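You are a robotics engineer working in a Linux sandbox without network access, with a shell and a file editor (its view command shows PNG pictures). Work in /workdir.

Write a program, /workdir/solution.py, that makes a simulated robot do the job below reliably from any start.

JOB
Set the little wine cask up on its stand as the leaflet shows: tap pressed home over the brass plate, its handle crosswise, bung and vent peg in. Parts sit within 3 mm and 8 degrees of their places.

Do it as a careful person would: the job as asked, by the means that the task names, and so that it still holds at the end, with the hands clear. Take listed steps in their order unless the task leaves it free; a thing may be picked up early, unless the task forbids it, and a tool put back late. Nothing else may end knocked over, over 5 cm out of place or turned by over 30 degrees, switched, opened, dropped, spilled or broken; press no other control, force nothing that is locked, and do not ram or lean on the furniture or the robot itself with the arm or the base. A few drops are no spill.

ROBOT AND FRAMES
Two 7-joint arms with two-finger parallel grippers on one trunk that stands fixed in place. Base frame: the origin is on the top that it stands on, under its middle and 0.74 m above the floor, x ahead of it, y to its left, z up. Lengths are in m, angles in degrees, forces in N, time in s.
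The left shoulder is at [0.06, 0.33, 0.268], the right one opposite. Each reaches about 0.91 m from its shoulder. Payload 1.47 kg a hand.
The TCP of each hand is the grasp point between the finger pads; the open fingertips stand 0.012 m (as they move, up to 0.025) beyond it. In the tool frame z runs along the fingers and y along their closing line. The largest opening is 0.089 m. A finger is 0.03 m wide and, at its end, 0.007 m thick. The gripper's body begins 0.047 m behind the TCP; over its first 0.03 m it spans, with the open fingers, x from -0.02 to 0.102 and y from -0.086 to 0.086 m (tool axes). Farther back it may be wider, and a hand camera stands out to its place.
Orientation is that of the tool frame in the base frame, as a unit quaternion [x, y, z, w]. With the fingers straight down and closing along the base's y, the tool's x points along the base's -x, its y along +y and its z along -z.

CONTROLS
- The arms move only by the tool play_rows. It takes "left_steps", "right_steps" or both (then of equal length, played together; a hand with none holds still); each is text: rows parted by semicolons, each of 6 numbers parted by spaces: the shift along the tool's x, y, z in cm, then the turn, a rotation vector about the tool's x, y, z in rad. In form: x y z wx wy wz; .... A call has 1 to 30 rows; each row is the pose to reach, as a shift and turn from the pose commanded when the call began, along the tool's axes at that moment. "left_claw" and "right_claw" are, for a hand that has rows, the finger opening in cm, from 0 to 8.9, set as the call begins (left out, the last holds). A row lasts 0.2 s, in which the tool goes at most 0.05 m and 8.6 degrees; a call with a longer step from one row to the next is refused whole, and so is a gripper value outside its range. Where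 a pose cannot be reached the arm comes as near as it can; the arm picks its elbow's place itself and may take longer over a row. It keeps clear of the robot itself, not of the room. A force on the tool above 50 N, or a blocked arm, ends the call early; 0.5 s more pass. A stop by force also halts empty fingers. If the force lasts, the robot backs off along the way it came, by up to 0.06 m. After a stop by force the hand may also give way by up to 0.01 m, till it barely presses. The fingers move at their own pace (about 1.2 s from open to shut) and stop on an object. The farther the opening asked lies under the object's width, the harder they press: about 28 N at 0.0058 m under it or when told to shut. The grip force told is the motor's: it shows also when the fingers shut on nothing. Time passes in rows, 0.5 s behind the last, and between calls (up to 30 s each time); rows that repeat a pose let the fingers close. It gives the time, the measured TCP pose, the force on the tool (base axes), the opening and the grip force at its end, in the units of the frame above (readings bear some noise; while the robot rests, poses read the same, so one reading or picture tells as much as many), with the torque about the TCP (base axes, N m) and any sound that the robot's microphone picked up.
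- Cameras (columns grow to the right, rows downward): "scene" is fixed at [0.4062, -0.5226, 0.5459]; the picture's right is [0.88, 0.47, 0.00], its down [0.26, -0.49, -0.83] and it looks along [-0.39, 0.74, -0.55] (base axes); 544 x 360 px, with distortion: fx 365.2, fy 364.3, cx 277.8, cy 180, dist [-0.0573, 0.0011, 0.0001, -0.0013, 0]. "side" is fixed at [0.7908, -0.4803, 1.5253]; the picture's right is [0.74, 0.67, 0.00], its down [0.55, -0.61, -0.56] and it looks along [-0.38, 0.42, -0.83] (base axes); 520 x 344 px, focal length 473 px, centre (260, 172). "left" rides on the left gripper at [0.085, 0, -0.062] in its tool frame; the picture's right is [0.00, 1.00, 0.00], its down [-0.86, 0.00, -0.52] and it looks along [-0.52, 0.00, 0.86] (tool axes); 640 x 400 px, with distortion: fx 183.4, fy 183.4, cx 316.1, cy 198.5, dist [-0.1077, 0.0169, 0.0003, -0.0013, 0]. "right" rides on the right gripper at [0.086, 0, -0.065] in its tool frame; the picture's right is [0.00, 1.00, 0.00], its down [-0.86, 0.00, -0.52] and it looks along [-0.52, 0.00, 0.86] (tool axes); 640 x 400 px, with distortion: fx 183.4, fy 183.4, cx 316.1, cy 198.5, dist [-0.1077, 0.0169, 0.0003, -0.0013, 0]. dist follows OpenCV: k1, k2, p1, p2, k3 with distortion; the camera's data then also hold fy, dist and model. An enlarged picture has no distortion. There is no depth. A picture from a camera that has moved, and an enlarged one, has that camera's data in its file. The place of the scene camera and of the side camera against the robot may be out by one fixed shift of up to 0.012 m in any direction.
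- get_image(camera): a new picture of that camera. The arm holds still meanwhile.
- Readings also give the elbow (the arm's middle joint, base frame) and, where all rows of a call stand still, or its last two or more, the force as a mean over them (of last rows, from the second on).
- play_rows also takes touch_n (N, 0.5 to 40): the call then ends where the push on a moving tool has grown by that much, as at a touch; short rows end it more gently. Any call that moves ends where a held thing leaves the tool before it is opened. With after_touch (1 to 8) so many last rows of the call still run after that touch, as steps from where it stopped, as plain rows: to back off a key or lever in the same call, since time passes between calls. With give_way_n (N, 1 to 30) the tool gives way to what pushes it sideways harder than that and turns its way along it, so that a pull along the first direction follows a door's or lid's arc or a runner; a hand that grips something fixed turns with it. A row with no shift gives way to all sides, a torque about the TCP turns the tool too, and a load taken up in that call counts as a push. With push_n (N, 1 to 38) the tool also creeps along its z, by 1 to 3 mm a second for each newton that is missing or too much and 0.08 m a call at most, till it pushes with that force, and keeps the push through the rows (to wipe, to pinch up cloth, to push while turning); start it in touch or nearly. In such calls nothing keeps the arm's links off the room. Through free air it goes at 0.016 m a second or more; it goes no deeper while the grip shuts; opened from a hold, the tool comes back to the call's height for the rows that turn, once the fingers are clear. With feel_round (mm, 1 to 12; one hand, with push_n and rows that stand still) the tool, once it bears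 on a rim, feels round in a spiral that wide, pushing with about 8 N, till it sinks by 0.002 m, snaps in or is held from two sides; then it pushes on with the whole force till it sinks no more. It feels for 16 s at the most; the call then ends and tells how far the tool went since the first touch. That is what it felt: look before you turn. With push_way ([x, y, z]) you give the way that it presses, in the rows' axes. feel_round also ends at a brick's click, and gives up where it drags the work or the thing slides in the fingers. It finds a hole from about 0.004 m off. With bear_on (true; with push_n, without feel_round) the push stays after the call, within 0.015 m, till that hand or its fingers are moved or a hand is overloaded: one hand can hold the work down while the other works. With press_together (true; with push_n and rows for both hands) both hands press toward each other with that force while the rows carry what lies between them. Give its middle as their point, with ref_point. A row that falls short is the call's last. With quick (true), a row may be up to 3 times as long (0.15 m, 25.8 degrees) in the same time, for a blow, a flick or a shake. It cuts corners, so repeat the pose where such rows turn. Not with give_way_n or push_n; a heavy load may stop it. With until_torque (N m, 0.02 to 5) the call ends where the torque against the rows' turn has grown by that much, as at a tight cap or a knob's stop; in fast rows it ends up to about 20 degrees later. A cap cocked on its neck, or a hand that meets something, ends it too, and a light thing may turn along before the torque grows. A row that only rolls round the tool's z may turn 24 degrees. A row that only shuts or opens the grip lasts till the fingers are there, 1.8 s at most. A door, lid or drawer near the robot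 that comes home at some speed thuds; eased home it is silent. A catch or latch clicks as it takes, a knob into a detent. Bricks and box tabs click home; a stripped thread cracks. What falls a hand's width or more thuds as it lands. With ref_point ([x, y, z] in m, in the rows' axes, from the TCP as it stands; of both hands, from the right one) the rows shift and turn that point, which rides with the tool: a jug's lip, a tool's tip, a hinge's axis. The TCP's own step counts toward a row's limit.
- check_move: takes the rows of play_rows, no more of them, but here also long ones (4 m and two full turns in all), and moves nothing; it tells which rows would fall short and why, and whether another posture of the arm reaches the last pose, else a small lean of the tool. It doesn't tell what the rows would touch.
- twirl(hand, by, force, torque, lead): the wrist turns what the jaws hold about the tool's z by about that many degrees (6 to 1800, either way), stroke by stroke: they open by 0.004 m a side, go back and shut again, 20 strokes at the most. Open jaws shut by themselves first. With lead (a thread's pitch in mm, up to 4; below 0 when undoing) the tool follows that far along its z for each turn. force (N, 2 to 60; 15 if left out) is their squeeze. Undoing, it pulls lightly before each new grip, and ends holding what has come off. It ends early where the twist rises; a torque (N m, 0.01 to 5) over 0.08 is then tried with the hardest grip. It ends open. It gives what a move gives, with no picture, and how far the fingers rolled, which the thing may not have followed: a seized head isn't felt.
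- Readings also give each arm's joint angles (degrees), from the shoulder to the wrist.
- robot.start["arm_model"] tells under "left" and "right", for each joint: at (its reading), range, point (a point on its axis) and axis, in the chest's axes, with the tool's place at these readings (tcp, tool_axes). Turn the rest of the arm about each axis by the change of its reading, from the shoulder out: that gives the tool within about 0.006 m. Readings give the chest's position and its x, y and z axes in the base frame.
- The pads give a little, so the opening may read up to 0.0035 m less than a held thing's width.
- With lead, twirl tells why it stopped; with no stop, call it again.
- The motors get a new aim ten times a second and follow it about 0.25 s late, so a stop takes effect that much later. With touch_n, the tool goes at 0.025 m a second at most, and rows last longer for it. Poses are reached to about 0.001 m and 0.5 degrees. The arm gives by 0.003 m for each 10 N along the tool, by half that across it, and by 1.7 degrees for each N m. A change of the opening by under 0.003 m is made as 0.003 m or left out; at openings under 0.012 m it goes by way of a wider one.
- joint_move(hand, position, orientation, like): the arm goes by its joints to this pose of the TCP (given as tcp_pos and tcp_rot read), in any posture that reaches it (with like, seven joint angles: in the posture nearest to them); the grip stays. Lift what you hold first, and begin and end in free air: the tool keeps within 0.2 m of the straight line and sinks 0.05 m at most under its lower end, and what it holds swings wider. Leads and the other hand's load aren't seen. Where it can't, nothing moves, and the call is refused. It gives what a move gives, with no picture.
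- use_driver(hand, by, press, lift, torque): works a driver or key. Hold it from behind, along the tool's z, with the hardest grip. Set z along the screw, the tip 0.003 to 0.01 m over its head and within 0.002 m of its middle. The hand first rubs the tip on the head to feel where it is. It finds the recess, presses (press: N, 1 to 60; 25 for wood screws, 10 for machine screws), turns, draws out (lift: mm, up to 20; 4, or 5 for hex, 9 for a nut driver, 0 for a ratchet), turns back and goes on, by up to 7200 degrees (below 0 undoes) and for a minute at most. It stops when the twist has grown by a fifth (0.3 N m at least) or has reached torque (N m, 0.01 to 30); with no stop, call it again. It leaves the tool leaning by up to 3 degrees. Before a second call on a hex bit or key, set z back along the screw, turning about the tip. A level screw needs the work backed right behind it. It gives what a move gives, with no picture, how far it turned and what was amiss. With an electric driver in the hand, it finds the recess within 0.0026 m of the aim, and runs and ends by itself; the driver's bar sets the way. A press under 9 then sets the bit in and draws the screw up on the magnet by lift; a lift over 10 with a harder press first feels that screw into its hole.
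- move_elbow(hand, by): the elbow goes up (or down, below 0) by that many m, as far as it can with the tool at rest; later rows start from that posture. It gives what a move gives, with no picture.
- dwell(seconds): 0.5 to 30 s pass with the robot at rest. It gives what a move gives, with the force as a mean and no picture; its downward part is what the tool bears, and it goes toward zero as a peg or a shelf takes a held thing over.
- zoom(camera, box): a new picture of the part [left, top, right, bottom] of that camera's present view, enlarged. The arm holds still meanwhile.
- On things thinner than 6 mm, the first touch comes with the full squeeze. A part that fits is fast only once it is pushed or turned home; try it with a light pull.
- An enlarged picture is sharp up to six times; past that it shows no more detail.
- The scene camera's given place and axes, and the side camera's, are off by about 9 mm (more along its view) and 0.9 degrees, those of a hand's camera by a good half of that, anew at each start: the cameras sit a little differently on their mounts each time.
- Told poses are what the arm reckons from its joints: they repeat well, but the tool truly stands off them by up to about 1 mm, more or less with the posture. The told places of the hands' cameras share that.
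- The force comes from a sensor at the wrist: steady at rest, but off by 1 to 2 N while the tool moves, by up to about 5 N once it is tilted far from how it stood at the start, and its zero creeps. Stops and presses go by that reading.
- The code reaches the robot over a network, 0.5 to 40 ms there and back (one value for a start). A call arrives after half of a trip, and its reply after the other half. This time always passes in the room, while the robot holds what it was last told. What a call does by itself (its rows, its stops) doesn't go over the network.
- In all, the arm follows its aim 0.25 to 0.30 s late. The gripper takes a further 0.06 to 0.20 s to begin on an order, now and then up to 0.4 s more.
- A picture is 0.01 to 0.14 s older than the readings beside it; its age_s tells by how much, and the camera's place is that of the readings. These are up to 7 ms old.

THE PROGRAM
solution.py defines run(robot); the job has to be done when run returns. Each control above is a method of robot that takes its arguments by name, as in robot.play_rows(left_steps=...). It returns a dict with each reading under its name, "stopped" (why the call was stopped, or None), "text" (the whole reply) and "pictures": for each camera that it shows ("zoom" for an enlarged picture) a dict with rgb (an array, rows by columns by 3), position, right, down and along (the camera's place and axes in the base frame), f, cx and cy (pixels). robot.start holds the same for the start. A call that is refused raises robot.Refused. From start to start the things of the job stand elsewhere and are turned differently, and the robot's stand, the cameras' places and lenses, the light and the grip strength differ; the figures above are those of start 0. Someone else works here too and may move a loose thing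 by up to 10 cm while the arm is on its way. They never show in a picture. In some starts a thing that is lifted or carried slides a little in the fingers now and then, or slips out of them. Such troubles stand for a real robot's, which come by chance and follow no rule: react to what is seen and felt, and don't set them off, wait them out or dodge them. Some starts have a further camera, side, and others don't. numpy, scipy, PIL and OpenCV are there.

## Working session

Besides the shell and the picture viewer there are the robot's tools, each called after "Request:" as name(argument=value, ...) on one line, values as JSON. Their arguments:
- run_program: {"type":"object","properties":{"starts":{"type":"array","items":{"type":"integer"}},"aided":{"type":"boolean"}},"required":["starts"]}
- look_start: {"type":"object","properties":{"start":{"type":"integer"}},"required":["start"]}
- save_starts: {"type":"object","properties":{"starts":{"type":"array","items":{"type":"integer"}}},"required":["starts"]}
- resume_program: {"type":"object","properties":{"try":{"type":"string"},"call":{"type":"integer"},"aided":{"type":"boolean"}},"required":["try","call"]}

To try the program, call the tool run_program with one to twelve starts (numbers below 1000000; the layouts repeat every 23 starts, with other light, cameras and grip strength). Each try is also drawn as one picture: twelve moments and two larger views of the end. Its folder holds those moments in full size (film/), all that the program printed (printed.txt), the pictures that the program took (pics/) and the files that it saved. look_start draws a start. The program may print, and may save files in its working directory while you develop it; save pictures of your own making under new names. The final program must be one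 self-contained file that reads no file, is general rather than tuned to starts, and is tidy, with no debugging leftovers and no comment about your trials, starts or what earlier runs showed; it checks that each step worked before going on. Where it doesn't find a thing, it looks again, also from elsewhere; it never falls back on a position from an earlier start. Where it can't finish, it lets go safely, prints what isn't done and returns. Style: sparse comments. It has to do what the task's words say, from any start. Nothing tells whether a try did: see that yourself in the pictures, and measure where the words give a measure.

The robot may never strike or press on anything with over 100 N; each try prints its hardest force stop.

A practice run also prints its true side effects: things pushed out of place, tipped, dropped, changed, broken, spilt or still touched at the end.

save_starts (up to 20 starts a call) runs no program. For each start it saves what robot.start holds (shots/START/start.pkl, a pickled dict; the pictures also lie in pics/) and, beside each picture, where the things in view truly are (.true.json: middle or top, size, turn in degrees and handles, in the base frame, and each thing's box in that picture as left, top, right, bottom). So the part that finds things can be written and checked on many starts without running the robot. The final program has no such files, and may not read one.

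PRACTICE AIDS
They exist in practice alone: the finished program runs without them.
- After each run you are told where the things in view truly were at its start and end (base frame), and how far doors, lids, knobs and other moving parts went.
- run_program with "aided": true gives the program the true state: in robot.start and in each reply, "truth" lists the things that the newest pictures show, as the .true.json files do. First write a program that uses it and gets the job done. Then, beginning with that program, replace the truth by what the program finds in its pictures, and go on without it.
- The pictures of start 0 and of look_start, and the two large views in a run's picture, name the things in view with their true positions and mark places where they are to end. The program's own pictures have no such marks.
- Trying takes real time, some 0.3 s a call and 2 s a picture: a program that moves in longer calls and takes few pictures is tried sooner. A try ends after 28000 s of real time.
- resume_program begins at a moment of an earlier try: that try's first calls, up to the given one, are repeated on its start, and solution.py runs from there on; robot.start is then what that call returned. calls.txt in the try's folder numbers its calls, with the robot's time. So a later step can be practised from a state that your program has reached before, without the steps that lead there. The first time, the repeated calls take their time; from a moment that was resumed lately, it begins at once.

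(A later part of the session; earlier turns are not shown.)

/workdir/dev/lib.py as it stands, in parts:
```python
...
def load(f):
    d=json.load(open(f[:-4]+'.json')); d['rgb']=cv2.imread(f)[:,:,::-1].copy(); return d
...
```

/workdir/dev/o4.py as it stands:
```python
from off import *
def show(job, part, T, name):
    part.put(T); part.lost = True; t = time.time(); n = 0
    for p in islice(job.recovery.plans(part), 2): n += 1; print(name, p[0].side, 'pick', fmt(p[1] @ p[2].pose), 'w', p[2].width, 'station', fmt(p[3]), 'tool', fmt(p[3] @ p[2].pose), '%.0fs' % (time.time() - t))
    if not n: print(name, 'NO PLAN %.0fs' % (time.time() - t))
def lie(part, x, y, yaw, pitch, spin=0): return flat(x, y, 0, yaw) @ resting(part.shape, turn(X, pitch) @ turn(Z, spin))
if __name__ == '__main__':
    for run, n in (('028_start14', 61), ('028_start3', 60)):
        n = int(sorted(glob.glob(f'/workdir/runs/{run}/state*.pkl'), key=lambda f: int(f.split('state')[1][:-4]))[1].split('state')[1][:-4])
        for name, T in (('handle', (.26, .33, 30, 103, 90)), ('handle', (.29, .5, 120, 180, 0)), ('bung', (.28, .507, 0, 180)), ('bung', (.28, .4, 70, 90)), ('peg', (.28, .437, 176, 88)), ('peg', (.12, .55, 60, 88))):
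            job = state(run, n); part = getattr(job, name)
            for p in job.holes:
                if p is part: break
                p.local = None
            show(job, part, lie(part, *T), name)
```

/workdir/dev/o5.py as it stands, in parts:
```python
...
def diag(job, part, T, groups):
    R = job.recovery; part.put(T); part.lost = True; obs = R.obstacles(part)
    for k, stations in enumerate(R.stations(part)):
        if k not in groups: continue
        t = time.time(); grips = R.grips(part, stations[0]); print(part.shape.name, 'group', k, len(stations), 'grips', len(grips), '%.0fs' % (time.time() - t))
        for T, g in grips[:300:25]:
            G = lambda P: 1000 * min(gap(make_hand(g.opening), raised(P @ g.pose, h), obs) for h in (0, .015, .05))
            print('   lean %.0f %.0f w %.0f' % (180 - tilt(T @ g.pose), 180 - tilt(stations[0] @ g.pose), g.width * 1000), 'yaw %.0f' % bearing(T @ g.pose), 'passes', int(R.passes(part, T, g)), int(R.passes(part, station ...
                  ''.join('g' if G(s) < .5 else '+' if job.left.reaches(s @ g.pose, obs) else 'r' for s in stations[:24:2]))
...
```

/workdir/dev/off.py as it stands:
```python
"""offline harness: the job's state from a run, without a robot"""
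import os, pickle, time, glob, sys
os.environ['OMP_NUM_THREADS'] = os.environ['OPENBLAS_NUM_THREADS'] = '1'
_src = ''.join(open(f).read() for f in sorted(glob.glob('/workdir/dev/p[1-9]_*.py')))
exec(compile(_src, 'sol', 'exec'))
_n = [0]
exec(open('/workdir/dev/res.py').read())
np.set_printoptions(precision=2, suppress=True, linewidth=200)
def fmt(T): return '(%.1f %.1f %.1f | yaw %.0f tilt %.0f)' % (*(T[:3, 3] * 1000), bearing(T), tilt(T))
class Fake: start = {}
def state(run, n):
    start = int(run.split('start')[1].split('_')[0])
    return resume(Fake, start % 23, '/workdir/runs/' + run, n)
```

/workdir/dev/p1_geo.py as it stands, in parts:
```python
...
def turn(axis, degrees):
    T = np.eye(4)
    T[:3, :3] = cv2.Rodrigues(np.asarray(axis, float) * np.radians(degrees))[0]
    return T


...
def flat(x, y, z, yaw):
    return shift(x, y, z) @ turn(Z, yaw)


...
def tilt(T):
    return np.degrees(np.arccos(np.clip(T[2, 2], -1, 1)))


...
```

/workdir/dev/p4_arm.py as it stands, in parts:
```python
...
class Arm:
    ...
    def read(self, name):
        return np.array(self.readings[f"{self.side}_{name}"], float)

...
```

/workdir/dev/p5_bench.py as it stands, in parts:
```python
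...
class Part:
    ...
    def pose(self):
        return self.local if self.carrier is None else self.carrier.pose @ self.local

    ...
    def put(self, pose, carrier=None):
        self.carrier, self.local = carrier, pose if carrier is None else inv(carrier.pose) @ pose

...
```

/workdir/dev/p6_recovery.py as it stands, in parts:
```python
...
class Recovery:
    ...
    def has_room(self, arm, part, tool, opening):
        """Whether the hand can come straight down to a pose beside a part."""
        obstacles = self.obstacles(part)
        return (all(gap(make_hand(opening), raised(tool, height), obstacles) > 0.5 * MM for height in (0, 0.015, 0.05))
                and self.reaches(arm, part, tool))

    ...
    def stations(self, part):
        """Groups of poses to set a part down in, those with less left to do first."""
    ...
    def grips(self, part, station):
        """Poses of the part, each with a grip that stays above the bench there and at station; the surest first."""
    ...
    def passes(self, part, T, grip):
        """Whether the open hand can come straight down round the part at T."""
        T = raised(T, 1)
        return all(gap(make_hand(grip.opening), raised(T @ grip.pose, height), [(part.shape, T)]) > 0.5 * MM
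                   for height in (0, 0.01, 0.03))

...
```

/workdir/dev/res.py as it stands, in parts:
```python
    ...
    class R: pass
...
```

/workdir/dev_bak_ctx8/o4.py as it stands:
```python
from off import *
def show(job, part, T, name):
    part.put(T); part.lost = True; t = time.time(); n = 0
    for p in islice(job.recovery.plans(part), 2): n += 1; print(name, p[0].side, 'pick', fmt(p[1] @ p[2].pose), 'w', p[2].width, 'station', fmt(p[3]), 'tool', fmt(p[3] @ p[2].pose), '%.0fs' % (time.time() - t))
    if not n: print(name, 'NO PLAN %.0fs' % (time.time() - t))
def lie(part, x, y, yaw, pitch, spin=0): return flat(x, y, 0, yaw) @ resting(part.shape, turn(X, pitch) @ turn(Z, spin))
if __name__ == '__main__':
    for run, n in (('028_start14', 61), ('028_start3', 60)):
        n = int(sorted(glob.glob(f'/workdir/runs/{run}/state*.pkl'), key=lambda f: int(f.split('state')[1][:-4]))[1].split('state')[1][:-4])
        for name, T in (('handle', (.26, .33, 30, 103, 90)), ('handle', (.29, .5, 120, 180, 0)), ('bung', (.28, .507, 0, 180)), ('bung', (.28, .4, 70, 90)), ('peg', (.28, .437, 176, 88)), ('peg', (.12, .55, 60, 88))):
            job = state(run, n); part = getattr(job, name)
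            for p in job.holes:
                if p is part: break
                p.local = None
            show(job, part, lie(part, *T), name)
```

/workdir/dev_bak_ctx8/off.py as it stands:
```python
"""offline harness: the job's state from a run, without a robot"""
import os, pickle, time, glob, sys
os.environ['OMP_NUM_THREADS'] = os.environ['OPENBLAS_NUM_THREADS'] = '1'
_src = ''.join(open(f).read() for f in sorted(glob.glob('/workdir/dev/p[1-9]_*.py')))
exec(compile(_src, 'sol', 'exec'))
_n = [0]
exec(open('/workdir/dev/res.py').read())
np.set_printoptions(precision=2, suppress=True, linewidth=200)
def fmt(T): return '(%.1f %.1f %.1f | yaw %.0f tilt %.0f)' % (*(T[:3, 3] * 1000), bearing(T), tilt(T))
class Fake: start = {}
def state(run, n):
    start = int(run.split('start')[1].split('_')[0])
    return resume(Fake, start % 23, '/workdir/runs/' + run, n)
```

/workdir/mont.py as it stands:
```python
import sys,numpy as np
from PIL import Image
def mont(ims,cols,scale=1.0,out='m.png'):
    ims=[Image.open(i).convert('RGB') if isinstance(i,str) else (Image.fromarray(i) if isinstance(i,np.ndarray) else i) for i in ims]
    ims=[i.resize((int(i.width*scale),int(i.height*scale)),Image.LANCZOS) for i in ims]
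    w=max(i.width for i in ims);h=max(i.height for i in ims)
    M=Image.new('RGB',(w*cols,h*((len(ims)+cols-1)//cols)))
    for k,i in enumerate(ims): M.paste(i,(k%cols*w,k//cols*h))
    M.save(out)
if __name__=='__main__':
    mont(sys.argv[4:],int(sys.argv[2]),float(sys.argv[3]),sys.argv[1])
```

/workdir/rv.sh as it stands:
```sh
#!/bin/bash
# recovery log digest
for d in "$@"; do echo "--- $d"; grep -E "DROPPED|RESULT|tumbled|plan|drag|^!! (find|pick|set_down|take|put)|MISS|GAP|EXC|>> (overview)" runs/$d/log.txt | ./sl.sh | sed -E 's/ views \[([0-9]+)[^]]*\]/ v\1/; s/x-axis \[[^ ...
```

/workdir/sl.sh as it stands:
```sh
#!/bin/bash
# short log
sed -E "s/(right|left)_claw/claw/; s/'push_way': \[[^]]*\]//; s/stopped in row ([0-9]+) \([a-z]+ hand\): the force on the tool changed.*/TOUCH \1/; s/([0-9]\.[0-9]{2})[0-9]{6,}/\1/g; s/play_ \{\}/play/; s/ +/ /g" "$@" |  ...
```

```bash
cd /workdir; ./rv.sh 032_start0 | head -24;  ./rv.sh 032_start2 | head -14
```

```text
--- 032_start0
>> overview #49
DROPPED saddle above (161 -115 63 -90 4) #71
 tumbled saddle v76 spot [ 161 -118 0 ] r 57 -> (189 -100 21 104 90) m91 14.5s
 tumbled saddle v88 spot [ 156 -109 14] r 24 -> (189 -100 20 104 90) m89 14.1s
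 plan right part (189 -100 20 -75 90) tool (193 -99 40 -165 179) w 50 station (239 300 6 90 90) tool (235 300 25 0 180) 22.2s
 tumbled saddle v131 spot [273 299 0 ] r 57 -> (239 300 6 89 90) m86 18.5s
 tumbled saddle v143 spot [273 299 -0] r 24 -> (239 300 5 -90 90) m87 15.3s
 plan right part (239 300 6 89 90) tool (235 300 24 -0 179) w 50 station (239 300 6 90 90) tool (235 300 24 0 180) 24.1s
 MISS v159 saddle (234 302 7 92 90) m35 moved [2 1 -4 0 2 0] fit111
!! pick_up the saddle is no longer where it was
RESULT fail saddle calls 71-159 the saddle is no longer where it was
 tumbled saddle v164 spot [273 299 0 ] r 57 -> (210 356 6 89 90) m85 17.5s
 tumbled saddle v181 spot [244 356 -0] r 24 -> (212 356 4 89 90) m87 15.6s
 no more plans 25.6s
>> drag saddle #189
 tumbled saddle v205 spot [245 356 0 ] r 57 -> (211 312 5 89 90) m89 16.4s
 tumbled saddle v217 spot [245 312 -1] r 24 -> (211 312 5 89 90) m85 14.9s
 no more plans 25.6s
>> drag saddle #225
 tumbled saddle v237 spot [245 312 0 ] r 57 -> (211 318 5 89 90) m88 15.5s
 tumbled saddle v249 spot [244 318 -1] r 24 -> (211 318 5 89 90) m85 15.1s
 no more plans 23.7s
>> drag saddle #257
--- 032_start2
 MISS v036 rack (189 -120 0 -89 0) m49 moved [-0 -11 0 0 -0 0] fit23
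 MISS v038 rack (145 -120 0 -89 0) m38 moved [-0 1 0 -0 -0 -0] fit25
>> overview #56
DROPPED saddle above (216 -120 48 -86 4) #78
 tumbled saddle v83 spot [ 214 -120 0 ] r 57 -> (215 -88 21 -90 89) m87 14.8s
 tumbled saddle v95 spot [181 -88 15] r 24 -> (215 -88 21 89 89) m88 13.7s
 plan right part (215 -88 21 -90 89) tool (219 -89 40 179 179) w 50 station (290 -60 6 90 90) tool (286 -60 25 0 180) 16.4s
 tumbled saddle v136 spot [324 -60 0 ] r 57 -> (289 -60 6 89 90) m88 17.0s
 tumbled saddle v148 spot [323 -60 -0] r 24 -> (289 -60 6 89 90) m91 15.4s
 plan right part (289 -60 6 89 90) tool (285 -60 24 179 179) w 50 station (290 -60 6 90 90) tool (286 -60 24 180 180) 18.0s
 tumbled saddle v184 spot [324 -60 0 ] r 57 -> (288 -60 7 90 90) m88 17.0s
 tumbled saddle v196 spot [322 -60 -0] r 24 -> (288 -60 6 90 90) m90 16.0s
 plan right part (288 -60 6 90 90) tool (284 -60 24 -179 179) w 50 station (290 -60 6 90 90) tool (286 -60 24 180 180) 17.0s
```

```bash
cd /workdir/dev; cat o7.py; cat > o9.py <<'E'
exec(open('off.py').read())
job=state('032_start2',71 if 0 else sorted(int(f.split('state')[-1][:-4]) for f in glob.glob('/workdir/runs/032_start2/state*.pkl'))[1]); R=job.recovery
p=job.saddles[0]; p.taken_from=p.pose; p.put(flat(.289,-.06,.006,90)@turn(X,90)); p.lost=True
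for S in R.stations(p):
    t=time.time(); G=R.grips(p,S[0]) if S else []
    ok=[(T,g) for T,g in G[:300] if R.passes(p,T,g) and R.passes(p,S[0],g)]
    print(len(S),S and fmt(S[0]),'grips',len(G),'pass',len(ok),'%.1fs'%(time.time()-t))
    for T,g in G[:5]+ok[:8]: print('   w%.0f'%(g.width*1000),(g.pose[:3,3]*1000).round(),'lean %.0f %.0f'%(180-tilt(T@g.pose),180-tilt(S[0]@g.pose)),R.passes(p,T,g),R.passes(p,S[0],g),R.has_room(job.right,p,T@g.pose,g.opening))
    break
E
python3 o9.py
```

```text
from o4 import *
# random landings: first plan and its time
rng = np.random.default_rng(int(sys.argv[1])); run, n = sys.argv[2], int(sys.argv[3])
WAYS = {'tap': [(91, 0), (91, 180), (174, 0)], 'handle': [(103, 90)], 'bung': [(65, 0), (180, 0), (90, 0)], 'peg': [(88, 0)], 'rail': [(90, 0), (180, 0)], 'saddle': [(90, 0), (180, 0)]}
for name in sys.argv[4:]:
    for way in WAYS[name]:
        for _ in range(3):
            job = state(run, n); part = job.saddles[0] if name == 'saddle' else getattr(job, name)
            if part in job.holes:
                for p in job.holes:
                    if p is part: break
                    p.put(job.place(p), job.host(p))
            c = part.pose[:2, 3]
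            for _ in range(99):
                T = lie(part, *(c + rng.normal(0, .045, 2)), rng.uniform(0, 360), *way)
                if clearance(apply(T, part.shape.skin), job.recovery.obstacles(part)).min() > 0 and T[0, 3] < job.recovery.reach_ahead + .03: break
            part.put(T); part.lost = True; t = time.time()
            p = next(job.recovery.plans(part), None)
            print(name, way, '(%.0f %.0f)' % tuple(T[:2, 3] * 1000), 'NO PLAN' if p is None else '%s w%.0f leans %.0f %.0f -> %s' % (p[0].side, p[2].width * 1000, 180 - tilt(p[1] @ p[2].pose), 180 - tilt(p[3] @ p[2].pose), fmt(p[3])), '%.0fs' % (time.time() - t), flush=True)
42 (324.5 -60.0 0.0 | yaw 0 tilt 0) grips 0 pass 0 0.7s
```

```bash
cd /workdir; ./rv.sh 032_start4 | head -24;  ./rv.sh 032_start6 | head -50; ./rv.sh 032_start10 | head -44; ./rv.sh 032_start8
```

```text
--- 032_start4
 MISS v041 rail (331 56 -0 90 0) m44 moved [-0 -0 -0 0 0 0] fit29
 MISS v043 rail (332 101 -0 90 0) m45 moved [-0 -0 -0 0 0 0] fit31
>> overview #55
DROPPED cask above (4 153 115 91 4) #149
 tumbled cask v154 spot [ 5 154 0 ] r 74 -> (9 147 58 89 30) m89 38.1s
 tumbled cask v166 spot [ 15 147 6] r 29 -> (9 148 58 89 30) m88 25.8s
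RESULT ok cask calls 149-178
>> overview #202
DROPPED bung above (175 477 82 93 3) #323
 tumbled bung v328 spot [175 477 17] r 34 -> (169 510 24 -89 67) m31 7.7s
>> overview #336
 tumbled bung v352 spot [177 478 0 ] r 34 -> (184 475 23 89 80) m30 7.1s
 tumbled bung v364 spot [186 390 0 ] r 34 -> (177 382 29 178 65) m86 7.5s
 tumbled bung v376 spot [177 382 17] r 18 -> (177 382 29 179 65) m87 7.1s
 plan left part (177 382 29 89 65) tool (178 398 47 89 169) w 26 station (175 475 24 104 0) tool (178 466 46 104 125) 4.5s
 EXC #436 left joint_move (177 465 219 105 121) REFUSED
 tumbled bung v439 spot [175 473 16 ] r 34 -> (175 474 18 101 0) m91 7.9s
 tumbled bung v451 spot [175 474 5] r 18 -> (175 474 19 101 0) m88 6.3s
RESULT ok bung calls 323-462
 MISS v466 cask (171 92 102 84 0) m39 moved [-6 1 -1 -0 -0 0] fit272
 MISS v468 cask (172 92 103 84 0) m37 moved [-6 1 -0 -0 0 0] fit274
 MISS v470 cask (172 92 103 84 0) m40 moved [-6 1 -0 -0 0 0] fit276
 MISS v472 cask (174 99 103 83 1) m38 moved [0 -0 0 1 -0 -0] fit278
--- 032_start6
>> overview #48
DROPPED cask above (57 146 115 86 4) #138
 tumbled cask v143 spot [ 56 147 0 ] r 74 -> (58 125 59 -88 5) m89 33.9s
 tumbled cask v155 spot [ 59 127 6] r 29 -> (59 125 59 -88 5) m88 26.9s
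RESULT ok cask calls 138-168
>> overview #191
DROPPED handle above (226 421 68 84 4) #283
 tumbled handle v288 spot [225 421 18] r 38 -> (220 415 28 78 31) m86 19.2s
 tumbled handle v300 spot [219 414 12] r 19 -> (220 415 28 78 31) m87 16.1s
 plan left part (220 415 28 78 31) tool (211 409 50 68 163) w 30 station (215 174 103 93 0) tool (215 178 128 94 144) 2.9s
 tumbled handle v347 spot [215 176 94] r 38 -> (217 165 92 -67 2) m71 18.3s
 tumbled handle v354 spot [217 165 75] r 19 -> (217 165 91 -66 3) m81 15.1s
 plan left part (217 165 91 113 3) tool (210 182 114 113 156) w 30 station (222 259 7 150 90) tool (244 265 24 -165 110) 25.0s
 EXC #378 left joint_move (210 182 237 113 156) REFUSED
 EXC #382 left joint_move (272 432 244 146 144) REFUSED
!! set_down REFUSED
RESULT fail handle calls 283-382 REFUSED
 tumbled handle v393 spot [216 165 90] r 38 -> (216 166 91 114 3) m65 19.4s
 tumbled handle v400 spot [216 166 75] r 19 -> (216 165 91 112 4) m77 14.3s
 plan left part (216 165 91 112 4) tool (209 182 114 113 156) w 30 station (222 259 7 150 90) tool (244 265 24 -165 110) 22.5s
 EXC #424 left joint_move (210 182 237 113 156) REFUSED
 EXC #428 left joint_move (272 432 243 146 144) REFUSED
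!! set_down REFUSED
RESULT fail handle calls 387-428 REFUSED
 tumbled handle v439 spot [216 164 89] r 38 -> (215 165 92 112 1) m74 20.1s
 tumbled handle v446 spot [215 165 76] r 19 -> (215 165 91 112 3) m81 14.5s
 plan left part (215 165 91 112 3) tool (208 182 114 113 157) w 30 station (222 259 7 150 90) tool (244 265 24 -165 110) 25.2s
 EXC #470 left joint_move (209 182 237 113 157) REFUSED
 EXC #474 left joint_move (271 432 243 146 144) REFUSED
!! set_down REFUSED
RESULT fail handle calls 433-474 REFUSED
 tumbled handle v485 spot [215 164 89] r 38 -> (215 164 90 113 5) m73 20.8s
 tumbled handle v492 spot [215 164 73] r 19 -> (215 164 91 -67 3) m77 13.2s
 plan left part (215 164 91 112 3) tool (209 181 113 113 156) w 30 station (222 259 7 150 90) tool (244 265 24 -165 110) 24.1s
 GAP 1 left (209 181 153 113 156)
 EXC #516 left joint_move (209 180 237 113 156) REFUSED
 EXC #520 left joint_move (272 435 243 145 144) the handle left the fingers stopped (left hand): the held thing left the tool; the commanded pose is n
!! set_down the handle left the fingers
RESULT fail handle calls 479-520 the handle left the fingers
 tumbled handle v524 spot [270 418 0 ] r 38 -> (252 420 20 6 83) m40 19.3s
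>> overview #532
 EXC #555 right joint_move (325 266 220 89 179) REFUSED
 EXC #559 right joint_move (327 207 226 -69 169) REFUSED
 EXC #562 right joint_move (343 200 227 167 170) REFUSED
 tumbled handle v550 spot [326 295 0 ] r 38 -> (334 285 20 -5 179) m86 18.3s
 EXC #574 right joint_move (333 255 220 90 179) REFUSED
 EXC #578 right joint_move (333 199 227 -68 169) REFUSED
 EXC #581 right joint_move (348 193 227 168 170) REFUSED
 tumbled handle v569 spot [334 285 -0] r 19 -> (334 285 20 -4 179) m79 15.2s
--- 032_start10
>> overview #49
DROPPED cask transit (150 149 106 100 2) #145
 tumbled cask v150 spot [150 149 0 ] r 74 -> (151 167 52 -89 7) m87 33.2s
 tumbled cask v162 spot [152 167 1] r 29 -> (151 167 52 -89 7) m89 26.5s
RESULT ok cask calls 145-173
 EXC #181 right play_rows (161 168 220 0 172) the cask left the fingers stopped in row 4 (right hand): the held thing left the tool; the commanded pos
 tumbled cask v185 spot [152 168 0 ] r 74 -> (154 170 52 90 9) m89 36.5s
 tumbled cask v197 spot [156 170 1] r 29 -> (154 170 52 -89 9) m88 26.9s
RESULT ok cask calls 181-208
>> overview #232
DROPPED tap transit (238 330 96 76 3) #270
 tumbled tap v279 spot [234 310 0 ] r 45 -> (198 319 13 121 109) m81 19.4s
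 tumbled tap v291 spot [216 306 0] r 21 -> (198 319 12 121 109) m84 16.6s
 no more plans 13.8s
>> drag tap #299
 tumbled tap v312 spot [215 306 0 ] r 45 -> (174 304 9 134 89) m85 19.5s
 tumbled tap v328 spot [194 295 0 ] r 21 -> (173 304 8 134 91) m88 15.9s
 plan left part (173 304 9 134 91) tool (194 325 28 44 178) w 10 station (313 300 9 -90 90) tool (283 300 27 -180 180) 8.6s
 tumbled tap v372 spot [304 319 0 ] r 45 -> (313 300 8 -90 90) m86 18.3s
 tumbled tap v384 spot [305 320 -0] r 21 -> (313 300 9 -90 91) m87 15.7s
 plan left part (313 300 9 -90 91) tool (314 320 27 -0 158) w 58 station (225 366 45 104 2) tool (247 351 46 -170 109) 4.9s
 EXC #398 left joint_move (247 352 220 -170 109) REFUSED
 plan left part (313 300 9 -90 91) tool (313 320 28 -0 153) w 58 station (225 366 45 89 2) tool (244 346 44 175 114) 6.2s
 EXC #402 left joint_move (243 346 219 175 115) REFUSED
 EXC #411 left play_rows (313 320 45 -0 154) the tap left the fingers stopped in row 7 (left hand): the held thing left the tool; the commanded pose i
!! pick_up the tap left the fingers
RESULT fail tap calls 272-411 the tap left the fingers
 tumbled tap v416 spot [305 320 0 ] r 45 -> (314 320 8 -90 90) m89 19.1s
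 tumbled tap v428 spot [306 340 -0] r 21 -> (314 320 8 -90 90) m87 17.7s
 plan left part (314 320 9 -90 90) tool (315 340 28 -0 149) w 58 station (225 365 45 89 2) tool (244 345 46 176 119) 5.1s
 EXC #438 left joint_move (306 370 219 -89 179) REFUSED
 EXC #452 left joint_move (316 339 220 -0 149) REFUSED
 EXC #453 left joint_move (308 470 235 46 154) REFUSED
!! set_down REFUSED
RESULT fail tap calls 411-453 REFUSED
 tumbled tap v463 spot [307 339 0 ] r 45 -> (315 320 9 -90 91) m89 19.9s
 tumbled tap v475 spot [306 340 -0] r 21 -> (315 320 8 -90 91) m86 16.0s
 plan left part (315 320 9 -90 91) tool (314 340 28 0 153) w 58 station (225 365 45 89 2) tool (244 345 44 175 114) 4.6s
 EXC #497 left joint_move (314 340 220 -0 154) REFUSED
 EXC #498 left joint_move (306 470 235 45 154) REFUSED
!! set_down REFUSED
RESULT fail tap calls 458-498 REFUSED
 EXC #499 left joint_move (312 356 212 5 157) the tap left the fingers stopped (left hand): the held thing left the tool; the commanded pose is now th
--- 032_start8
>> overview #51
DROPPED rail above (228 -120 32 63 4) #119
 tumbled rail v124 spot [ 228 -119 0 ] r 66 -> (200 -181 6 67 94) m84 13.7s
 tumbled rail v136 spot [ 209 -185 -1] r 27 -> (201 -181 5 67 89) m93 11.7s
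 plan right part (201 -181 6 67 89) tool (215 -173 26 67 179) w 20 station (264 -180 58 135 90) tool (274 -200 71 116 90) 46.9s
 tumbled rail v188 spot [ 274 -180 0 ] r 66 -> (264 -179 59 -96 89) m93 15.4s
 tumbled rail v200 spot [ 274 -179 1] r 27 -> (264 -179 58 -109 89) m93 11.4s
 plan right part (264 -179 58 70 89) tool (290 -179 70 -0 160) w 12 station (274 -180 0 105 0) tool (277 -191 25 105 110) 23.3s
 tumbled rail v244 spot [ 274 -179 0 ] r 66 -> (274 -180 -0 -74 0) m89 14.2s
 tumbled rail v256 spot [ 274 -180 -0] r 27 -> (274 -180 -1 -74 0) m90 12.2s
RESULT ok rail calls 119-267
DROPPED cask above (13 156 112 85 5) #316
 tumbled cask v321 spot [ 13 155 0 ] r 74 -> (11 171 59 94 16) m87 34.3s
 EXC #330 right joint_move (13 185 219 -90 179) REFUSED
 EXC #333 right joint_move (158 10 234 0 175) REFUSED
 EXC #341 right joint_move (14 201 219 -90 179) REFUSED
 tumbled cask v336 spot [ 14 171 7] r 29 -> (11 171 60 94 16) m89 25.5s
RESULT ok cask calls 316-350
>> overview #373
DROPPED vent peg above (175 530 52 101 7) #550
 tumbled vent peg v555 spot [175 530 17] r 36 -> (173 510 24 -18 87) m88 6.8s
 tumbled vent peg v567 spot [173 509 18 ] r 18 -> (173 510 23 -18 87) m87 5.7s
 plan left part (173 510 23 71 87) tool (168 497 44 -108 177) w 13 station (233 520 6 135 90) tool (248 520 26 -0 180) 9.8s
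 tumbled vent peg v607 spot [234 520 0 ] r 36 -> (233 523 6 92 87) m83 6.5s
 tumbled vent peg v619 spot [234 523 0] r 18 -> (233 523 5 92 87) m84 5.8s
 plan left part (233 523 5 2 87) tool (243 523 26 2 177) w 13 station (219 82 176 -159 0) tool (238 89 187 113 90) 4.0s
 tumbled vent peg v669 spot [220 81 167] r 36 -> (219 81 168 110 0) m98 6.2s
 tumbled vent peg v675 spot [219 81 153] r 18 -> (219 81 167 102 0) m99 4.5s
RESULT ok vent peg calls 550-680
```

```bash
cd /workdir; awk '/#30[0-9] t=/{f=1} f' runs/032_start6/log.txt | head -92 | grep -vE "^ +tumbled" | ./sl.sh | sed -E 's/ M \[[^]]*\]//' | cut -c1-165; python3 - <<'E'
import pickle
st=pickle.load(open('/workdir/shots/0/start.pkl','rb')); print(st['arm_model']['left']['range'])
E
```

```text
 #301 t=491.2 l play (189.6 415.1 220.0 | yaw 0.23 tilt 180.00) F [-0.4 0.1 0. ] op 60.1/0N 
 #302 t=493.7 l joint {} (220.1 384.5 219.8 | yaw 90.16 tilt 179.74) F [-0.4 0.1 -0.2] op 60.1/0N [ 42. -42. -35. 148. 156. -70. -67.]
 #303 t=495.0 l play (219.6 384.8 147.5 | yaw 90.00 tilt 179.68) F [-0.3 0.2 0.1] op 60.1/0N 
 #305 t=496.4 l play (219.4 384.6 220.7 | yaw 90.00 tilt 179.84) F [-0.6 0. -0.1] op 60.1/0N 
 #306 t=500.2 l joint {} (219.5 444.7 219.8 | yaw -90.16 tilt 179.89) F [-0.6 -0.3 -0.1] op 60.1/0N [ 26. -36. -40. 143. 156. -68. 91.]
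 #307 t=501.6 l play (218.8 445.2 148.1 | yaw -90.32 tilt 179.84) F [-0.5 -0.1 -0.3] op 60.1/0N 
>> pick_up handle #308
 plan left part (220.4 415.6 28.2 | yaw 78.63 tilt 31.45) tool (211.7 409.8 50.9 | yaw 68.78 tilt 163.11) w 30 station (215.5 174.9 103.7 | yaw 93.97 tilt 0.99) tool
 #309 t=522.2 l play_ {'claw': 3.8} (218.9 445.2 148.4 | yaw -89.84 tilt 179.89) F [-0.6 -0.1 -0.5] op 38.0/0N 
 #310 t=523.6 l play (219.7 445.0 223.5 | yaw -89.68 tilt 179.74) F [-0.1 -0.2 -0.1] op 38.0/0N 
 #311 t=526.7 l joint {} (215.3 178.3 223.7 | yaw 94.46 tilt 144.61) F [-0.2 -0.4 -0.2] op 38.0/0N [ 81. -59. -40. 153. 164. -49. -30.]
 #312 t=527.7 l play (215.7 178.2 193.5 | yaw 94.62 tilt 144.59) F [-0.4 -0.3 0. ] op 38.0/0N 
 see v313 tap (214.9 175.6 83.8 | yaw 93.93 tilt 1.10) m 0.90 moved [0.78 0.36 0.04 | 0.10 0.03 -0.04] fit184
 #314 t=528.7 l play (215.4 179.1 223.4 | yaw 94.71 tilt 144.61) F [-0.3 -0.8 -0.1] op 38.0/0N 
 #315 t=531.0 l joint {} (211.7 410.0 224.2 | yaw 68.73 tilt 163.15) F [-0.1 -0.5 -0.1] op 38.0/0N [ 28. -55. -40. 149. 158. -67. -105.]
 #316 t=533.0 l play (211.7 409.6 91.0 | yaw 68.57 tilt 163.18) F [ 0. -0.5 -0.4] op 38.0/0N 
 see v317 handle (220.2 415.6 27.8 | yaw 78.75 tilt 31.27) m 0.77 moved [-0.21 0.26 -0.27 | 0.34 0.00 0.12] fit185
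 #318 t=534.0 l play (211.7 409.7 70.6 | yaw 69.15 tilt 163.15) F [-0.3 -0.2 -0.1] op 38.0/0N 
 #319 t=535.5 l play_ {'touch_n': 5} (211.5 409.6 50.9 | yaw 69.15 tilt 163.15) F [-0.5 -0.2 0.3] op 38.0/0N 
 #320 t=536.9 l play_ {'claw': 0} (211.6 409.6 51.0 | yaw 69.15 tilt 163.15) F [ 0. -0.7 0.7] op 30.0/28N 
 #321 t=539.2 l play_ {'touch_n': 15} (211.4 409.8 74.9 | yaw 69.15 tilt 163.28) F [-0.2 -0.6 -0.4] op 30.0/28N 
>> set_down #321
 #322 t=541.6 l play (211.2 409.4 238.7 | yaw 69.15 tilt 163.15) F [-0.3 -0.2 -0.7] op 30.0/28N 
 #323 t=543.8 l joint {} (215.0 178.8 237.2 | yaw 94.66 tilt 144.95) F [-0.3 -0.2 -0.3] op 30.0/28N [ 82. -59. -39. 151. 165. -52. -29.]
 #324 t=545.2 l play (214.7 179.1 158.8 | yaw 94.73 tilt 144.85) F [-0.1 -0.3 -0.1] op 30.0/28N 
 see v325 held handle (214.2 175.4 133.6 | yaw 93.77 tilt 12.27) m 0.68 moved [0.19 0.29 -0.07 | 0.42 -12.48 0.03] fit186
 #326 t=547.0 l play_ {'touch_n': 4} (215.4 184.8 144.0 | yaw 94.71 tilt 132.26) F [-0.3 -0.3 -0.2] op 30.0/28N 
 see v327 held handle (215.8 174.0 119.7 | yaw 93.87 tilt 1.07) m 0.64 moved [-1.80 -0.26 -0.45 | -0.04 -0.46 -0.06] fit193
 #328 t=548.3 l play (214.9 186.9 139.1 | yaw 94.42 tilt 131.92) F [-0.3 -0.8 -0.6] op 30.0/28N 
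 #329 t=549.4 l play (215.0 187.0 136.8 | yaw 94.46 tilt 132.00) F [-0.2 -0.6 -0.4] op 30.0/28N 
 #330 t=550.5 l play (214.6 186.8 135.8 | yaw 94.46 tilt 132.00) F [-0.2 -0.4 -0.4] op 30.0/28N 
 #331 t=551.7 l play (214.8 186.9 133.5 | yaw 94.46 tilt 132.00) F [-0.5 -0.4 -0.2] op 30.0/28N 
 #332 t=552.8 l play (214.8 187.3 132.4 | yaw 94.68 tilt 131.82) F [0.4 0.3 0.1] op 30.0/28N 
 #333 t=554.0 l play (214.8 187.3 132.4 | yaw 94.85 tilt 131.72) F [-0.1 0.1 -0.1] op 30.0/28N 
 #334 t=555.1 l play (214.8 187.2 132.3 | yaw 94.85 tilt 131.72) F [-0.3 0. -0.1] op 30.0/28N 
 #335 t=556.2 l play (214.9 188.5 131.5 | yaw 94.86 tilt 131.57) F [ 0.4 -1.1 0.2] op 30.0/28N 
 #336 t=557.4 l play (214.6 187.8 129.1 | yaw 94.90 tilt 131.65) F [ 0.1 -1.3 0.2] op 30.0/28N 
 #337 t=558.5 l play (214.9 187.7 128.4 | yaw 94.86 tilt 131.57) F [ 0.2 -1.2 0.1] op 30.0/28N 
 #338 t=559.6 l play_ {'claw': 3.8} (214.8 187.7 128.3 | yaw 94.86 tilt 131.57) F [-0.1 -0.2 -0.2] op 37.6/0N 
 #339 t=561.6 l play (214.7 188.3 177.7 | yaw 94.73 tilt 131.75) F [-0.3 -0.2 -0.3] op 37.6/0N 
>> find handle #339
 #340 t=562.7 l play (214.8 188.4 223.9 | yaw 94.68 tilt 131.64) F [ 0. 0. -0.2] op 37.6/0N 
 #341 t=564.4 l joint {} (259.4 395.3 236.9 | yaw 89.92 tilt 151.85) F [-0.4 -0.2 -0.1] op 37.6/0N [ 51. -53. -61. 136. 162. -70. -83.]
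 #342 t=565.5 l joint {} (280.2 498.0 243.3 | yaw 90.18 tilt 162.93) F [-0.4 -0.4 0.1] op 37.6/0N [ 55. -40. -74. 120. 158. -75. -98.]
 #343 t=566.8 l joint {} (299.9 600.4 249.7 | yaw 89.92 tilt 179.74) F [-0.4 -0.2 -0.1] op 37.6/0N [ 67. -31. -91. 106. 148. -76. -105.]
 #344 t=568.7 r play_ {'claw': 6.0} (330.1 -150.6 250.2 | yaw 0.00 tilt 179.89) F [ 0. -0.1 0. ] op 60.1/0N 
 #345 t=570.8 r joint {} (258.8 11.7 239.8 | yaw 0.64 tilt 175.87) F [0. 0. 0.1] op 60.1/0N [ 29. -15. 30. 128. 4. 67. 56.]
 #346 t=572.1 r joint {} (184.3 176.3 229.5 | yaw 0.00 tilt 179.68) F [-0.5 0. -0.2] op 60.1/0N [ 45. 12. 34. 104. -7. 66. 81.]
 #348 t=575.5 r joint {} (215.2 146.3 229.6 | yaw 89.84 tilt 179.89) F [-0.2 0. 0.2] op 60.1/0N [ 34. 8. 40. 110. -5. 64. -14.]
 #350 t=579.9 r joint {} (215.8 206.6 228.8 | yaw -89.84 tilt 179.89) F [-0.1 -0.1 0.1] op 60.1/0N [ 56. 18. 21. 95. -7. 68. 168.]
 #352 t=600.8 r joint {} (187.7 165.5 223.9 | yaw -0.11 tilt 179.84) F [-0.1 0.3 0.2] op 60.1/0N [ 46. 9. 31. 108. -5. 64. 79.]
 #353 t=601.5 r play (187.5 165.4 210.7 | yaw -0.11 tilt 179.74) F [0. 0. 0.3] op 60.1/0N 
 #355 t=602.3 r play (187.5 165.5 224.4 | yaw -0.11 tilt 179.74) F [-0.1 0.1 0. ] op 60.1/0N 
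 #356 t=604.9 r joint {} (216.6 135.7 224.4 | yaw 90.00 tilt 179.84) F [0. 0. 0.] op 60.1/0N [ 37. 5. 35. 112. -3. 63. -16.]
 #357 t=605.7 r play (216.6 136.1 211.3 | yaw 90.00 tilt 179.84) F [-0.2 -0.1 0.2] op 60.1/0N 
 #359 t=606.5 r play (216.6 135.8 223.8 | yaw 90.00 tilt 180.00) F [ 0. 0.3 -0.1] op 60.1/0N 
 #360 t=610.8 r joint {} (217.6 195.5 223.7 | yaw -89.84 tilt 179.89) F [-0.1 0.1 0.4] op 60.1/0N [ 52. 16. 24. 98. -7. 67. 168.]
 #361 t=611.6 r play (216.9 195.9 210.9 | yaw -89.68 tilt 179.89) F [0.2 0.1 0.3] op 60.1/0N 
>> pick_up handle #362
 plan left part (217.0 165.3 91.8 | yaw 113.06 tilt 3.56) tool (210.5 182.7 114.3 | yaw 113.81 tilt 156.98) w 30 station (222.2 259.5 7.0 | yaw 150.00 tilt 90.00) to
 #363 t=642.3 r play (217.1 195.6 224.5 | yaw -89.84 tilt 179.89) F [0.3 0.2 0.1] op 60.1/0N 
 #364 t=644.5 r joint {} (273.6 22.2 237.1 | yaw -43.79 tilt 177.64) F [-0.2 0.3 0.4] op 60.1/0N [ 31. -12. 27. 127. 4. 65. 100.]
 #365 t=646.6 r joint {} (329.9 -149.6 250.0 | yaw 0.00 tilt 180.00) F [0.1 0.3 0.2] op 60.1/0N [ 18. -30. 13. 141. 7. 69. 27.]
 #366 t=648.4 l joint {} (285.8 516.3 241.8 | yaw 120.27 tilt 162.29) F [-0.4 0. -0.1] op 37.6/0N [ 73. -41. -87. 111. 153. -86. -64.]
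 #367 t=649.9 l joint {} (272.1 432.8 235.1 | yaw 145.51 tilt 144.84) F [-0.2 0. -0.1] op 37.6/0N [ 84. -46. -90. 116. 162. -90. -25.]
 #368 t=652.4 l joint {} (243.7 264.3 219.0 | yaw -165.37 tilt 110.18) F [-0.6 -0.2 -0.1] op 37.6/0N [ 130. -61. -107. 118. 175. -95. 59.]
 #369 t=653.7 l play (243.0 264.7 150.2 | yaw -165.43 tilt 110.09) F [-0.5 -0.8 -0.2] op 37.6/0N 
 #370 t=655.2 l play (242.2 263.2 223.1 | yaw -165.05 tilt 110.36) F [-0.3 -0.5 -0.6] op 37.6/0N 
 #371 t=657.5 l joint {} (210.6 182.5 224.2 | yaw 113.66 tilt 156.91) F [-0.6 -0.1 -0.1] op 37.6/0N [ 79. -49. -26. 151. 162. -53. -1.]
 #372 t=658.8 l play (210.0 182.7 154.3 | yaw 113.86 tilt 156.94) F [-0.5 -0.4 -0.1] op 37.6/0N 
 see v373 handle (217.2 165.1 91.9 | yaw 113.13 tilt 3.72) m 0.80 moved [-0.36 -0.16 0.09 | 0.29 -0.02 0.06] fit226
 #374 t=659.7 l play (210.2 182.5 134.3 | yaw 113.86 tilt 156.94) F [-0.5 -0.5 -0.2] op 37.6/0N 
 #375 t=661.0 l play_ {'touch_n': 5} (210.4 182.5 114.6 | yaw 113.86 tilt 156.94) F [-0.5 -0.6 -0.4] op 37.6/0N 
 #376 t=662.6 l play_ {'claw': 0} (210.2 182.8 114.4 | yaw 113.86 tilt 156.94) F [-0.4 -0.2 -0.3] op 30.0/28N 
 #377 t=664.9 l play_ {'touch_n': 15} (210.7 182.5 139.6 | yaw 113.86 tilt 156.94) F [-0.4 -0.4 -0.6] op 30.0/28N 
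>> set_down #377
 #378 t=666.5 l play (210.0 182.8 237.5 | yaw 113.86 tilt 156.94) F [-0.5 -0.3 -0.7] op 30.0/28N 
 EXC #378 left joint_move (210.0 182.8 237.5 | yaw 113.86 tilt 156.94) the left arm refused: it found no way there; nothing moved | None snap
 #379 t=668.7 l joint {} (259.9 393.6 244.0 | yaw 99.54 tilt 164.01) F [-0.5 -0.6 -0.3] op 30.0/28N [ 45. -45. -48. 138. 161. -69. -70.]
 #380 t=670.3 l joint {} (300.0 600.4 250.7 | yaw 89.92 tilt 179.74) F [-0.7 -0.4 -0.8] op 30.0/28N [ 66. -31. -90. 107. 148. -75. -105.]
 #381 t=672.0 l joint {} (286.1 515.9 247.6 | yaw 120.56 tilt 162.17) F [-0.5 -0.1 -0.5] op 30.0/28N [ 72. -41. -86. 111. 153. -86. -64.]
 #382 t=673.5 l joint {} (272.3 432.8 244.1 | yaw 146.16 tilt 144.56) F [-0.3 -0.2 -0.1] op 30.0/28N [ 83. -43. -91. 115. 164. -90. -28.]
 EXC #382 left joint_move (272.3 432.8 244.1 | yaw 146.16 tilt 144.56) the left arm refused: it found no way there; nothing moved | None snap
!! set_down the left arm refused: it found no way there; nothing moved
!! set_up the left arm refused: it found no way there; nothing moved
RESULT fail handle calls 283-382 the left arm refused: it found no way there; nothing moved
>> put_back #382
 #383 t=675.6 l joint {} (209.9 182.6 237.0 | yaw 113.69 tilt 156.69) F [-0.4 -0.7 -0.6] op 30.0/28N [ 80. -50. -25. 150. 163. -55. -1.]
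 #384 t=677.1 l play (209.8 183.0 164.4 | yaw 113.85 tilt 156.85) F [-0.6 -0.3 -0.3] op 30.0/28N 
[[-175.0, 175.0], [-116.0, 118.0], [-175.0, 175.0], [-3.0, 181.0], [-175.0, 175.0], [-95.0, 178.0], [-175.0, 175.0]]
```

```bash
cd /workdir/runs/032_start6; python3 ../../mont.py ../../m.png 3 0.8 v313.jpg v325.jpg v327.jpg v347.jpg v349.jpg v351.jpg 2>&1 | tail -2; cd ../032_start4;  awk '/DROPPED bung/{f=1} f' log.txt | head -170 | grep -vE "^ +tumbled" | ../../sl.sh | sed -E 's/ M \[[^]]*\]//; s/ op .*N//' | grep -E "joint|>>|see|MISS|plan" | cut -c1-140
```

```text
>> set_up bung #323
>> find bung #323
 #326 t=524.3 l joint {} (145.4 477.8 219.6 | yaw -0.00 tilt 179.84) F [0.5 0.2 0. ] [ 5. -43. -37. 148. 154. -71. 165.]
 #330 t=532.8 l joint {} (175.7 447.5 220.1 | yaw 89.84 tilt 179.84) F [0.7 0. 0.2] [ 22. -46. -37. 149. 153. -73. -87.]
 #334 t=539.5 l joint {} (175.4 507.4 220.1 | yaw -89.84 tilt 179.84) F [0.5 0.1 0. ] [ 10. -35. -45. 140. 155. -68. 71.]
>> overview #336
 #338 t=554.3 l joint {} (299.6 600.3 249.7 | yaw 90.16 tilt 179.68) F [0.4 0. 0.1] [ 67. -31. -91. 107. 148. -76. -105.]
 #340 t=557.4 r joint {} (169.8 -119.9 280.2 | yaw -0.23 tilt 180.00) F [ 0.3 0.2 -0.4] [ 45. -51. 12. 147. 10. 83. 51.]
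 #343 t=560.4 r joint {} (190.1 140.7 280.0 | yaw 0.23 tilt 179.68) F [ 0.4 -0.1 0. ] [ 39. 3. 36. 106. -2. 72. 76.]
 #345 t=562.3 r joint {} (330.1 -150.5 250.1 | yaw -0.11 tilt 179.84) F [0.4 0.4 0.1] [ 18. -30. 13. 141. 7. 69. 27.]
 #347 t=570.2 l joint {} (169.8 520.3 279.9 | yaw -0.12 tilt 179.68) F [0.5 0.2 0.1] [ 10. -36. -43. 131. 156. -78. 158.]
 #350 t=576.1 l joint {} (147.3 478.1 219.2 | yaw -0.23 tilt 179.74) F [ 0.3 -0.1 0.1] [ 5. -43. -37. 147. 154. -71. 165.]
 #354 t=584.9 l joint {} (178.0 448.2 220.1 | yaw 89.84 tilt 179.84) F [0.6 0.1 0.3] [ 22. -46. -37. 149. 153. -73. -87.]
 #358 t=592.0 l joint {} (177.9 509.0 219.7 | yaw -89.84 tilt 179.84) F [ 0.3 -0.2 0. ] [ 10. -34. -45. 140. 155. -68. 71.]
 #362 t=603.8 l joint {} (185.8 420.9 220.0 | yaw -90.00 tilt 179.84) F [0.5 0. 0. ] [ 26. -46. -33. 150. 156. -72. 100.]
 #366 t=610.0 l joint {} (207.0 369.0 219.4 | yaw 134.82 tilt 179.89) F [ 0.7 -0.1 0.3] [ 45. -45. -32. 150. 157. -72. -16.]
 #370 t=616.8 l joint {} (205.9 390.7 219.5 | yaw 0.11 tilt 179.84) F [0.5 0.1 0.1] [ 42. -46. -34. 150. 155. -72. -156.]
 #374 t=633.3 l joint {} (178.4 411.7 219.6 | yaw -89.84 tilt 179.74) F [0.9 0.1 0.2] [ 27. -48. -31. 152. 156. -73. 103.]
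 #378 t=641.9 l joint {} (197.7 382.4 219.8 | yaw 0.23 tilt 179.68) F [0.6 0.4 0.3] [ 44. -48. -33. 151. 155. -74. -152.]
 #382 t=646.2 l joint {} (191.8 396.2 220.3 | yaw 45.03 tilt 179.84) F [0.7 0. 0.2] [ 38. -49. -33. 151. 155. -74. -112.]
>> pick_up bung #384
 plan left part (177.9 382.6 29.9 | yaw 89.23 tilt 65.44) tool (178.1 398.6 47.7 | yaw 89.23 tilt 169.56) w 26 station (175.7 475.4 24.8 | y
 #387 t=663.8 l joint {} (185.2 431.4 220.0 | yaw 72.11 tilt 151.97) F [0.3 0.3 0.9] [ 49. -30. -34. 153. 146. -80. -69.]
 #388 t=665.8 l joint {} (178.3 466.6 220.4 | yaw 104.27 tilt 125.04) F [-0.1 1.3 1.6] [ 62. -15. -37. 164. 135. -81. -16.]
 see v390 tray hole (175.6 444.4 0.3 | yaw 89.74 tilt 0.07) m 0.99 moved [-0.99 -0.07 -0.00 | -0.00 -0.00 -0.00] fit228
 #392 t=671.0 l joint {} (178.1 432.4 220.5 | yaw 96.41 tilt 154.82) F [0.4 0.5 1. ] [ 45. -30. -38. 150. 149. -80. -54.]
 #393 t=672.3 l joint {} (178.2 398.3 219.9 | yaw 89.11 tilt 169.62) F [ 0.8 0.1 -0.2] [ 33. -52. -40. 150. 159. -75. -80.]
 see v395 bung (177.7 382.0 30.0 | yaw 89.23 tilt 65.32) m 0.91 moved [-0.36 0.20 -0.46 | 0.15 -0.12 -0.00] fit229
>> set_down #399
 #401 t=684.4 l joint {} (178.0 431.9 220.8 | yaw 95.80 tilt 154.38) F [0.5 0.4 1. ] [ 45. -30. -38. 150. 149. -80. -54.]
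 #402 t=686.0 l joint {} (178.1 465.7 220.3 | yaw 104.71 tilt 125.15) F [-0.1 0.7 2. ] [ 63. -16. -37. 164. 135. -81. -16.]
 see v404 held bung (176.9 472.1 54.7 | yaw 104.87 tilt 4.79) m 0.86 moved [-2.45 -0.53 0.28 | 0.45 4.62 -0.04] fit230
 see v406 held bung (175.4 474.0 40.3 | yaw 104.68 tilt 0.52) m 0.87 moved [-0.03 0.06 -0.19 | -0.11 -0.69 -0.00] fit237
 see v413 held bung (175.7 475.1 36.3 | yaw 104.59 tilt 0.40) m 0.90 moved [0.14 0.23 -0.13 | -0.20 -0.16 0.00] fit238
 see v422 held bung (176.8 474.0 34.0 | yaw 104.67 tilt 0.59) m 0.80 moved [0.11 -0.26 0.14 | 0.05 0.25 0.00] fit239
>> find bung #434
 EXC #436 left joint_move (177.5 465.9 219.9 | yaw 105.13 tilt 121.09) the left arm refused: it found no way there; nothing moved | None sna
 EXC #436 left joint_move (177.5 465.9 219.9 | yaw 105.13 tilt 121.09) the left arm refused: it found no way there; nothing moved | None sna
 #437 t=728.9 l joint {} (144.8 473.8 220.1 | yaw 0.11 tilt 179.84) F [0.7 0. 0.2] [ 4. -44. -36. 148. 155. -71. 165.]
 #441 t=737.3 l joint {} (175.9 443.4 220.2 | yaw 89.84 tilt 179.84) F [0.6 0.1 0.5] [ 23. -47. -36. 149. 153. -73. -86.]
 #445 t=744.0 l joint {} (175.4 503.9 220.3 | yaw -90.08 tilt 179.84) F [ 0.3 -0.1 0.6] [ 10. -35. -44. 141. 154. -68. 72.]
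 #449 t=757.4 l joint {} (145.3 474.8 220.1 | yaw 0.23 tilt 179.77) F [0.7 0. 0.4] [ 4. -44. -36. 148. 155. -71. 165.]
 #453 t=766.2 l joint {} (175.5 444.9 220.0 | yaw 90.16 tilt 179.66) F [0.7 0.1 0.3] [ 23. -47. -36. 149. 153. -73. -86.]
 #457 t=773.3 l joint {} (175.5 505.1 220.4 | yaw -90.00 tilt 179.89) F [ 0.6 -0.1 0.2] [ 10. -35. -44. 141. 155. -68. 72.]
 #461 t=787.1 l joint {} (175.1 475.0 219.9 | yaw 100.39 tilt 179.84) F [ 0.6 -0.1 0.2] [ 16. -42. -40. 146. 153. -71. -86.]
>> set_plug bung #462
>> feed bung #462
 #464 t=792.7 l joint {} (253.5 248.8 230.2 | yaw 92.27 tilt 178.69) F [ 0.5 -0.1 0. ] [ 78. -29. -39. 138. 162. -67. -37.]
 #465 t=794.4 l joint {} (173.5 89.4 235.8 | yaw 84.16 tilt 179.89) F [0.5 0.1 0.5] [113. -14. -40. 127. 170. -64. -18.]
 MISS v466 cask (171.7 92.4 102.3 | yaw 84.01 tilt 0.33) m 0.39 moved [-6.92 1.74 -1.40 | -0.43 -0.17 0.03] fit272
!! feed the cask was not seen
!! set_plug the cask was not seen
>> set_plug bung #466
>> feed bung #466
 MISS v468 cask (172.0 92.5 103.1 | yaw 84.15 tilt 0.58) m 0.37 moved [-6.75 1.46 -0.59 | -0.58 0.04 0.17] fit274
!! feed the cask was not seen
!! set_plug the cask was not seen
>> set_plug bung #468
>> feed bung #468
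 MISS v470 cask (172.0 92.4 103.0 | yaw 84.35 tilt 0.69) m 0.40 moved [-6.90 1.48 -0.69 | -0.64 0.13 0.37] fit276
!! feed the cask was not seen
!! set_plug the cask was not seen
>> set_plug bung #470
>> feed bung #470
 MISS v472 cask (174.6 99.9 103.9 | yaw 83.94 tilt 1.47) m 0.38 moved [0.82 -0.37 0.31 | 1.09 -0.37 -0.03] fit278
!! feed the cask was not seen
!! set_plug the cask was not seen
>> set_plug bung #472
>> feed bung #472
```

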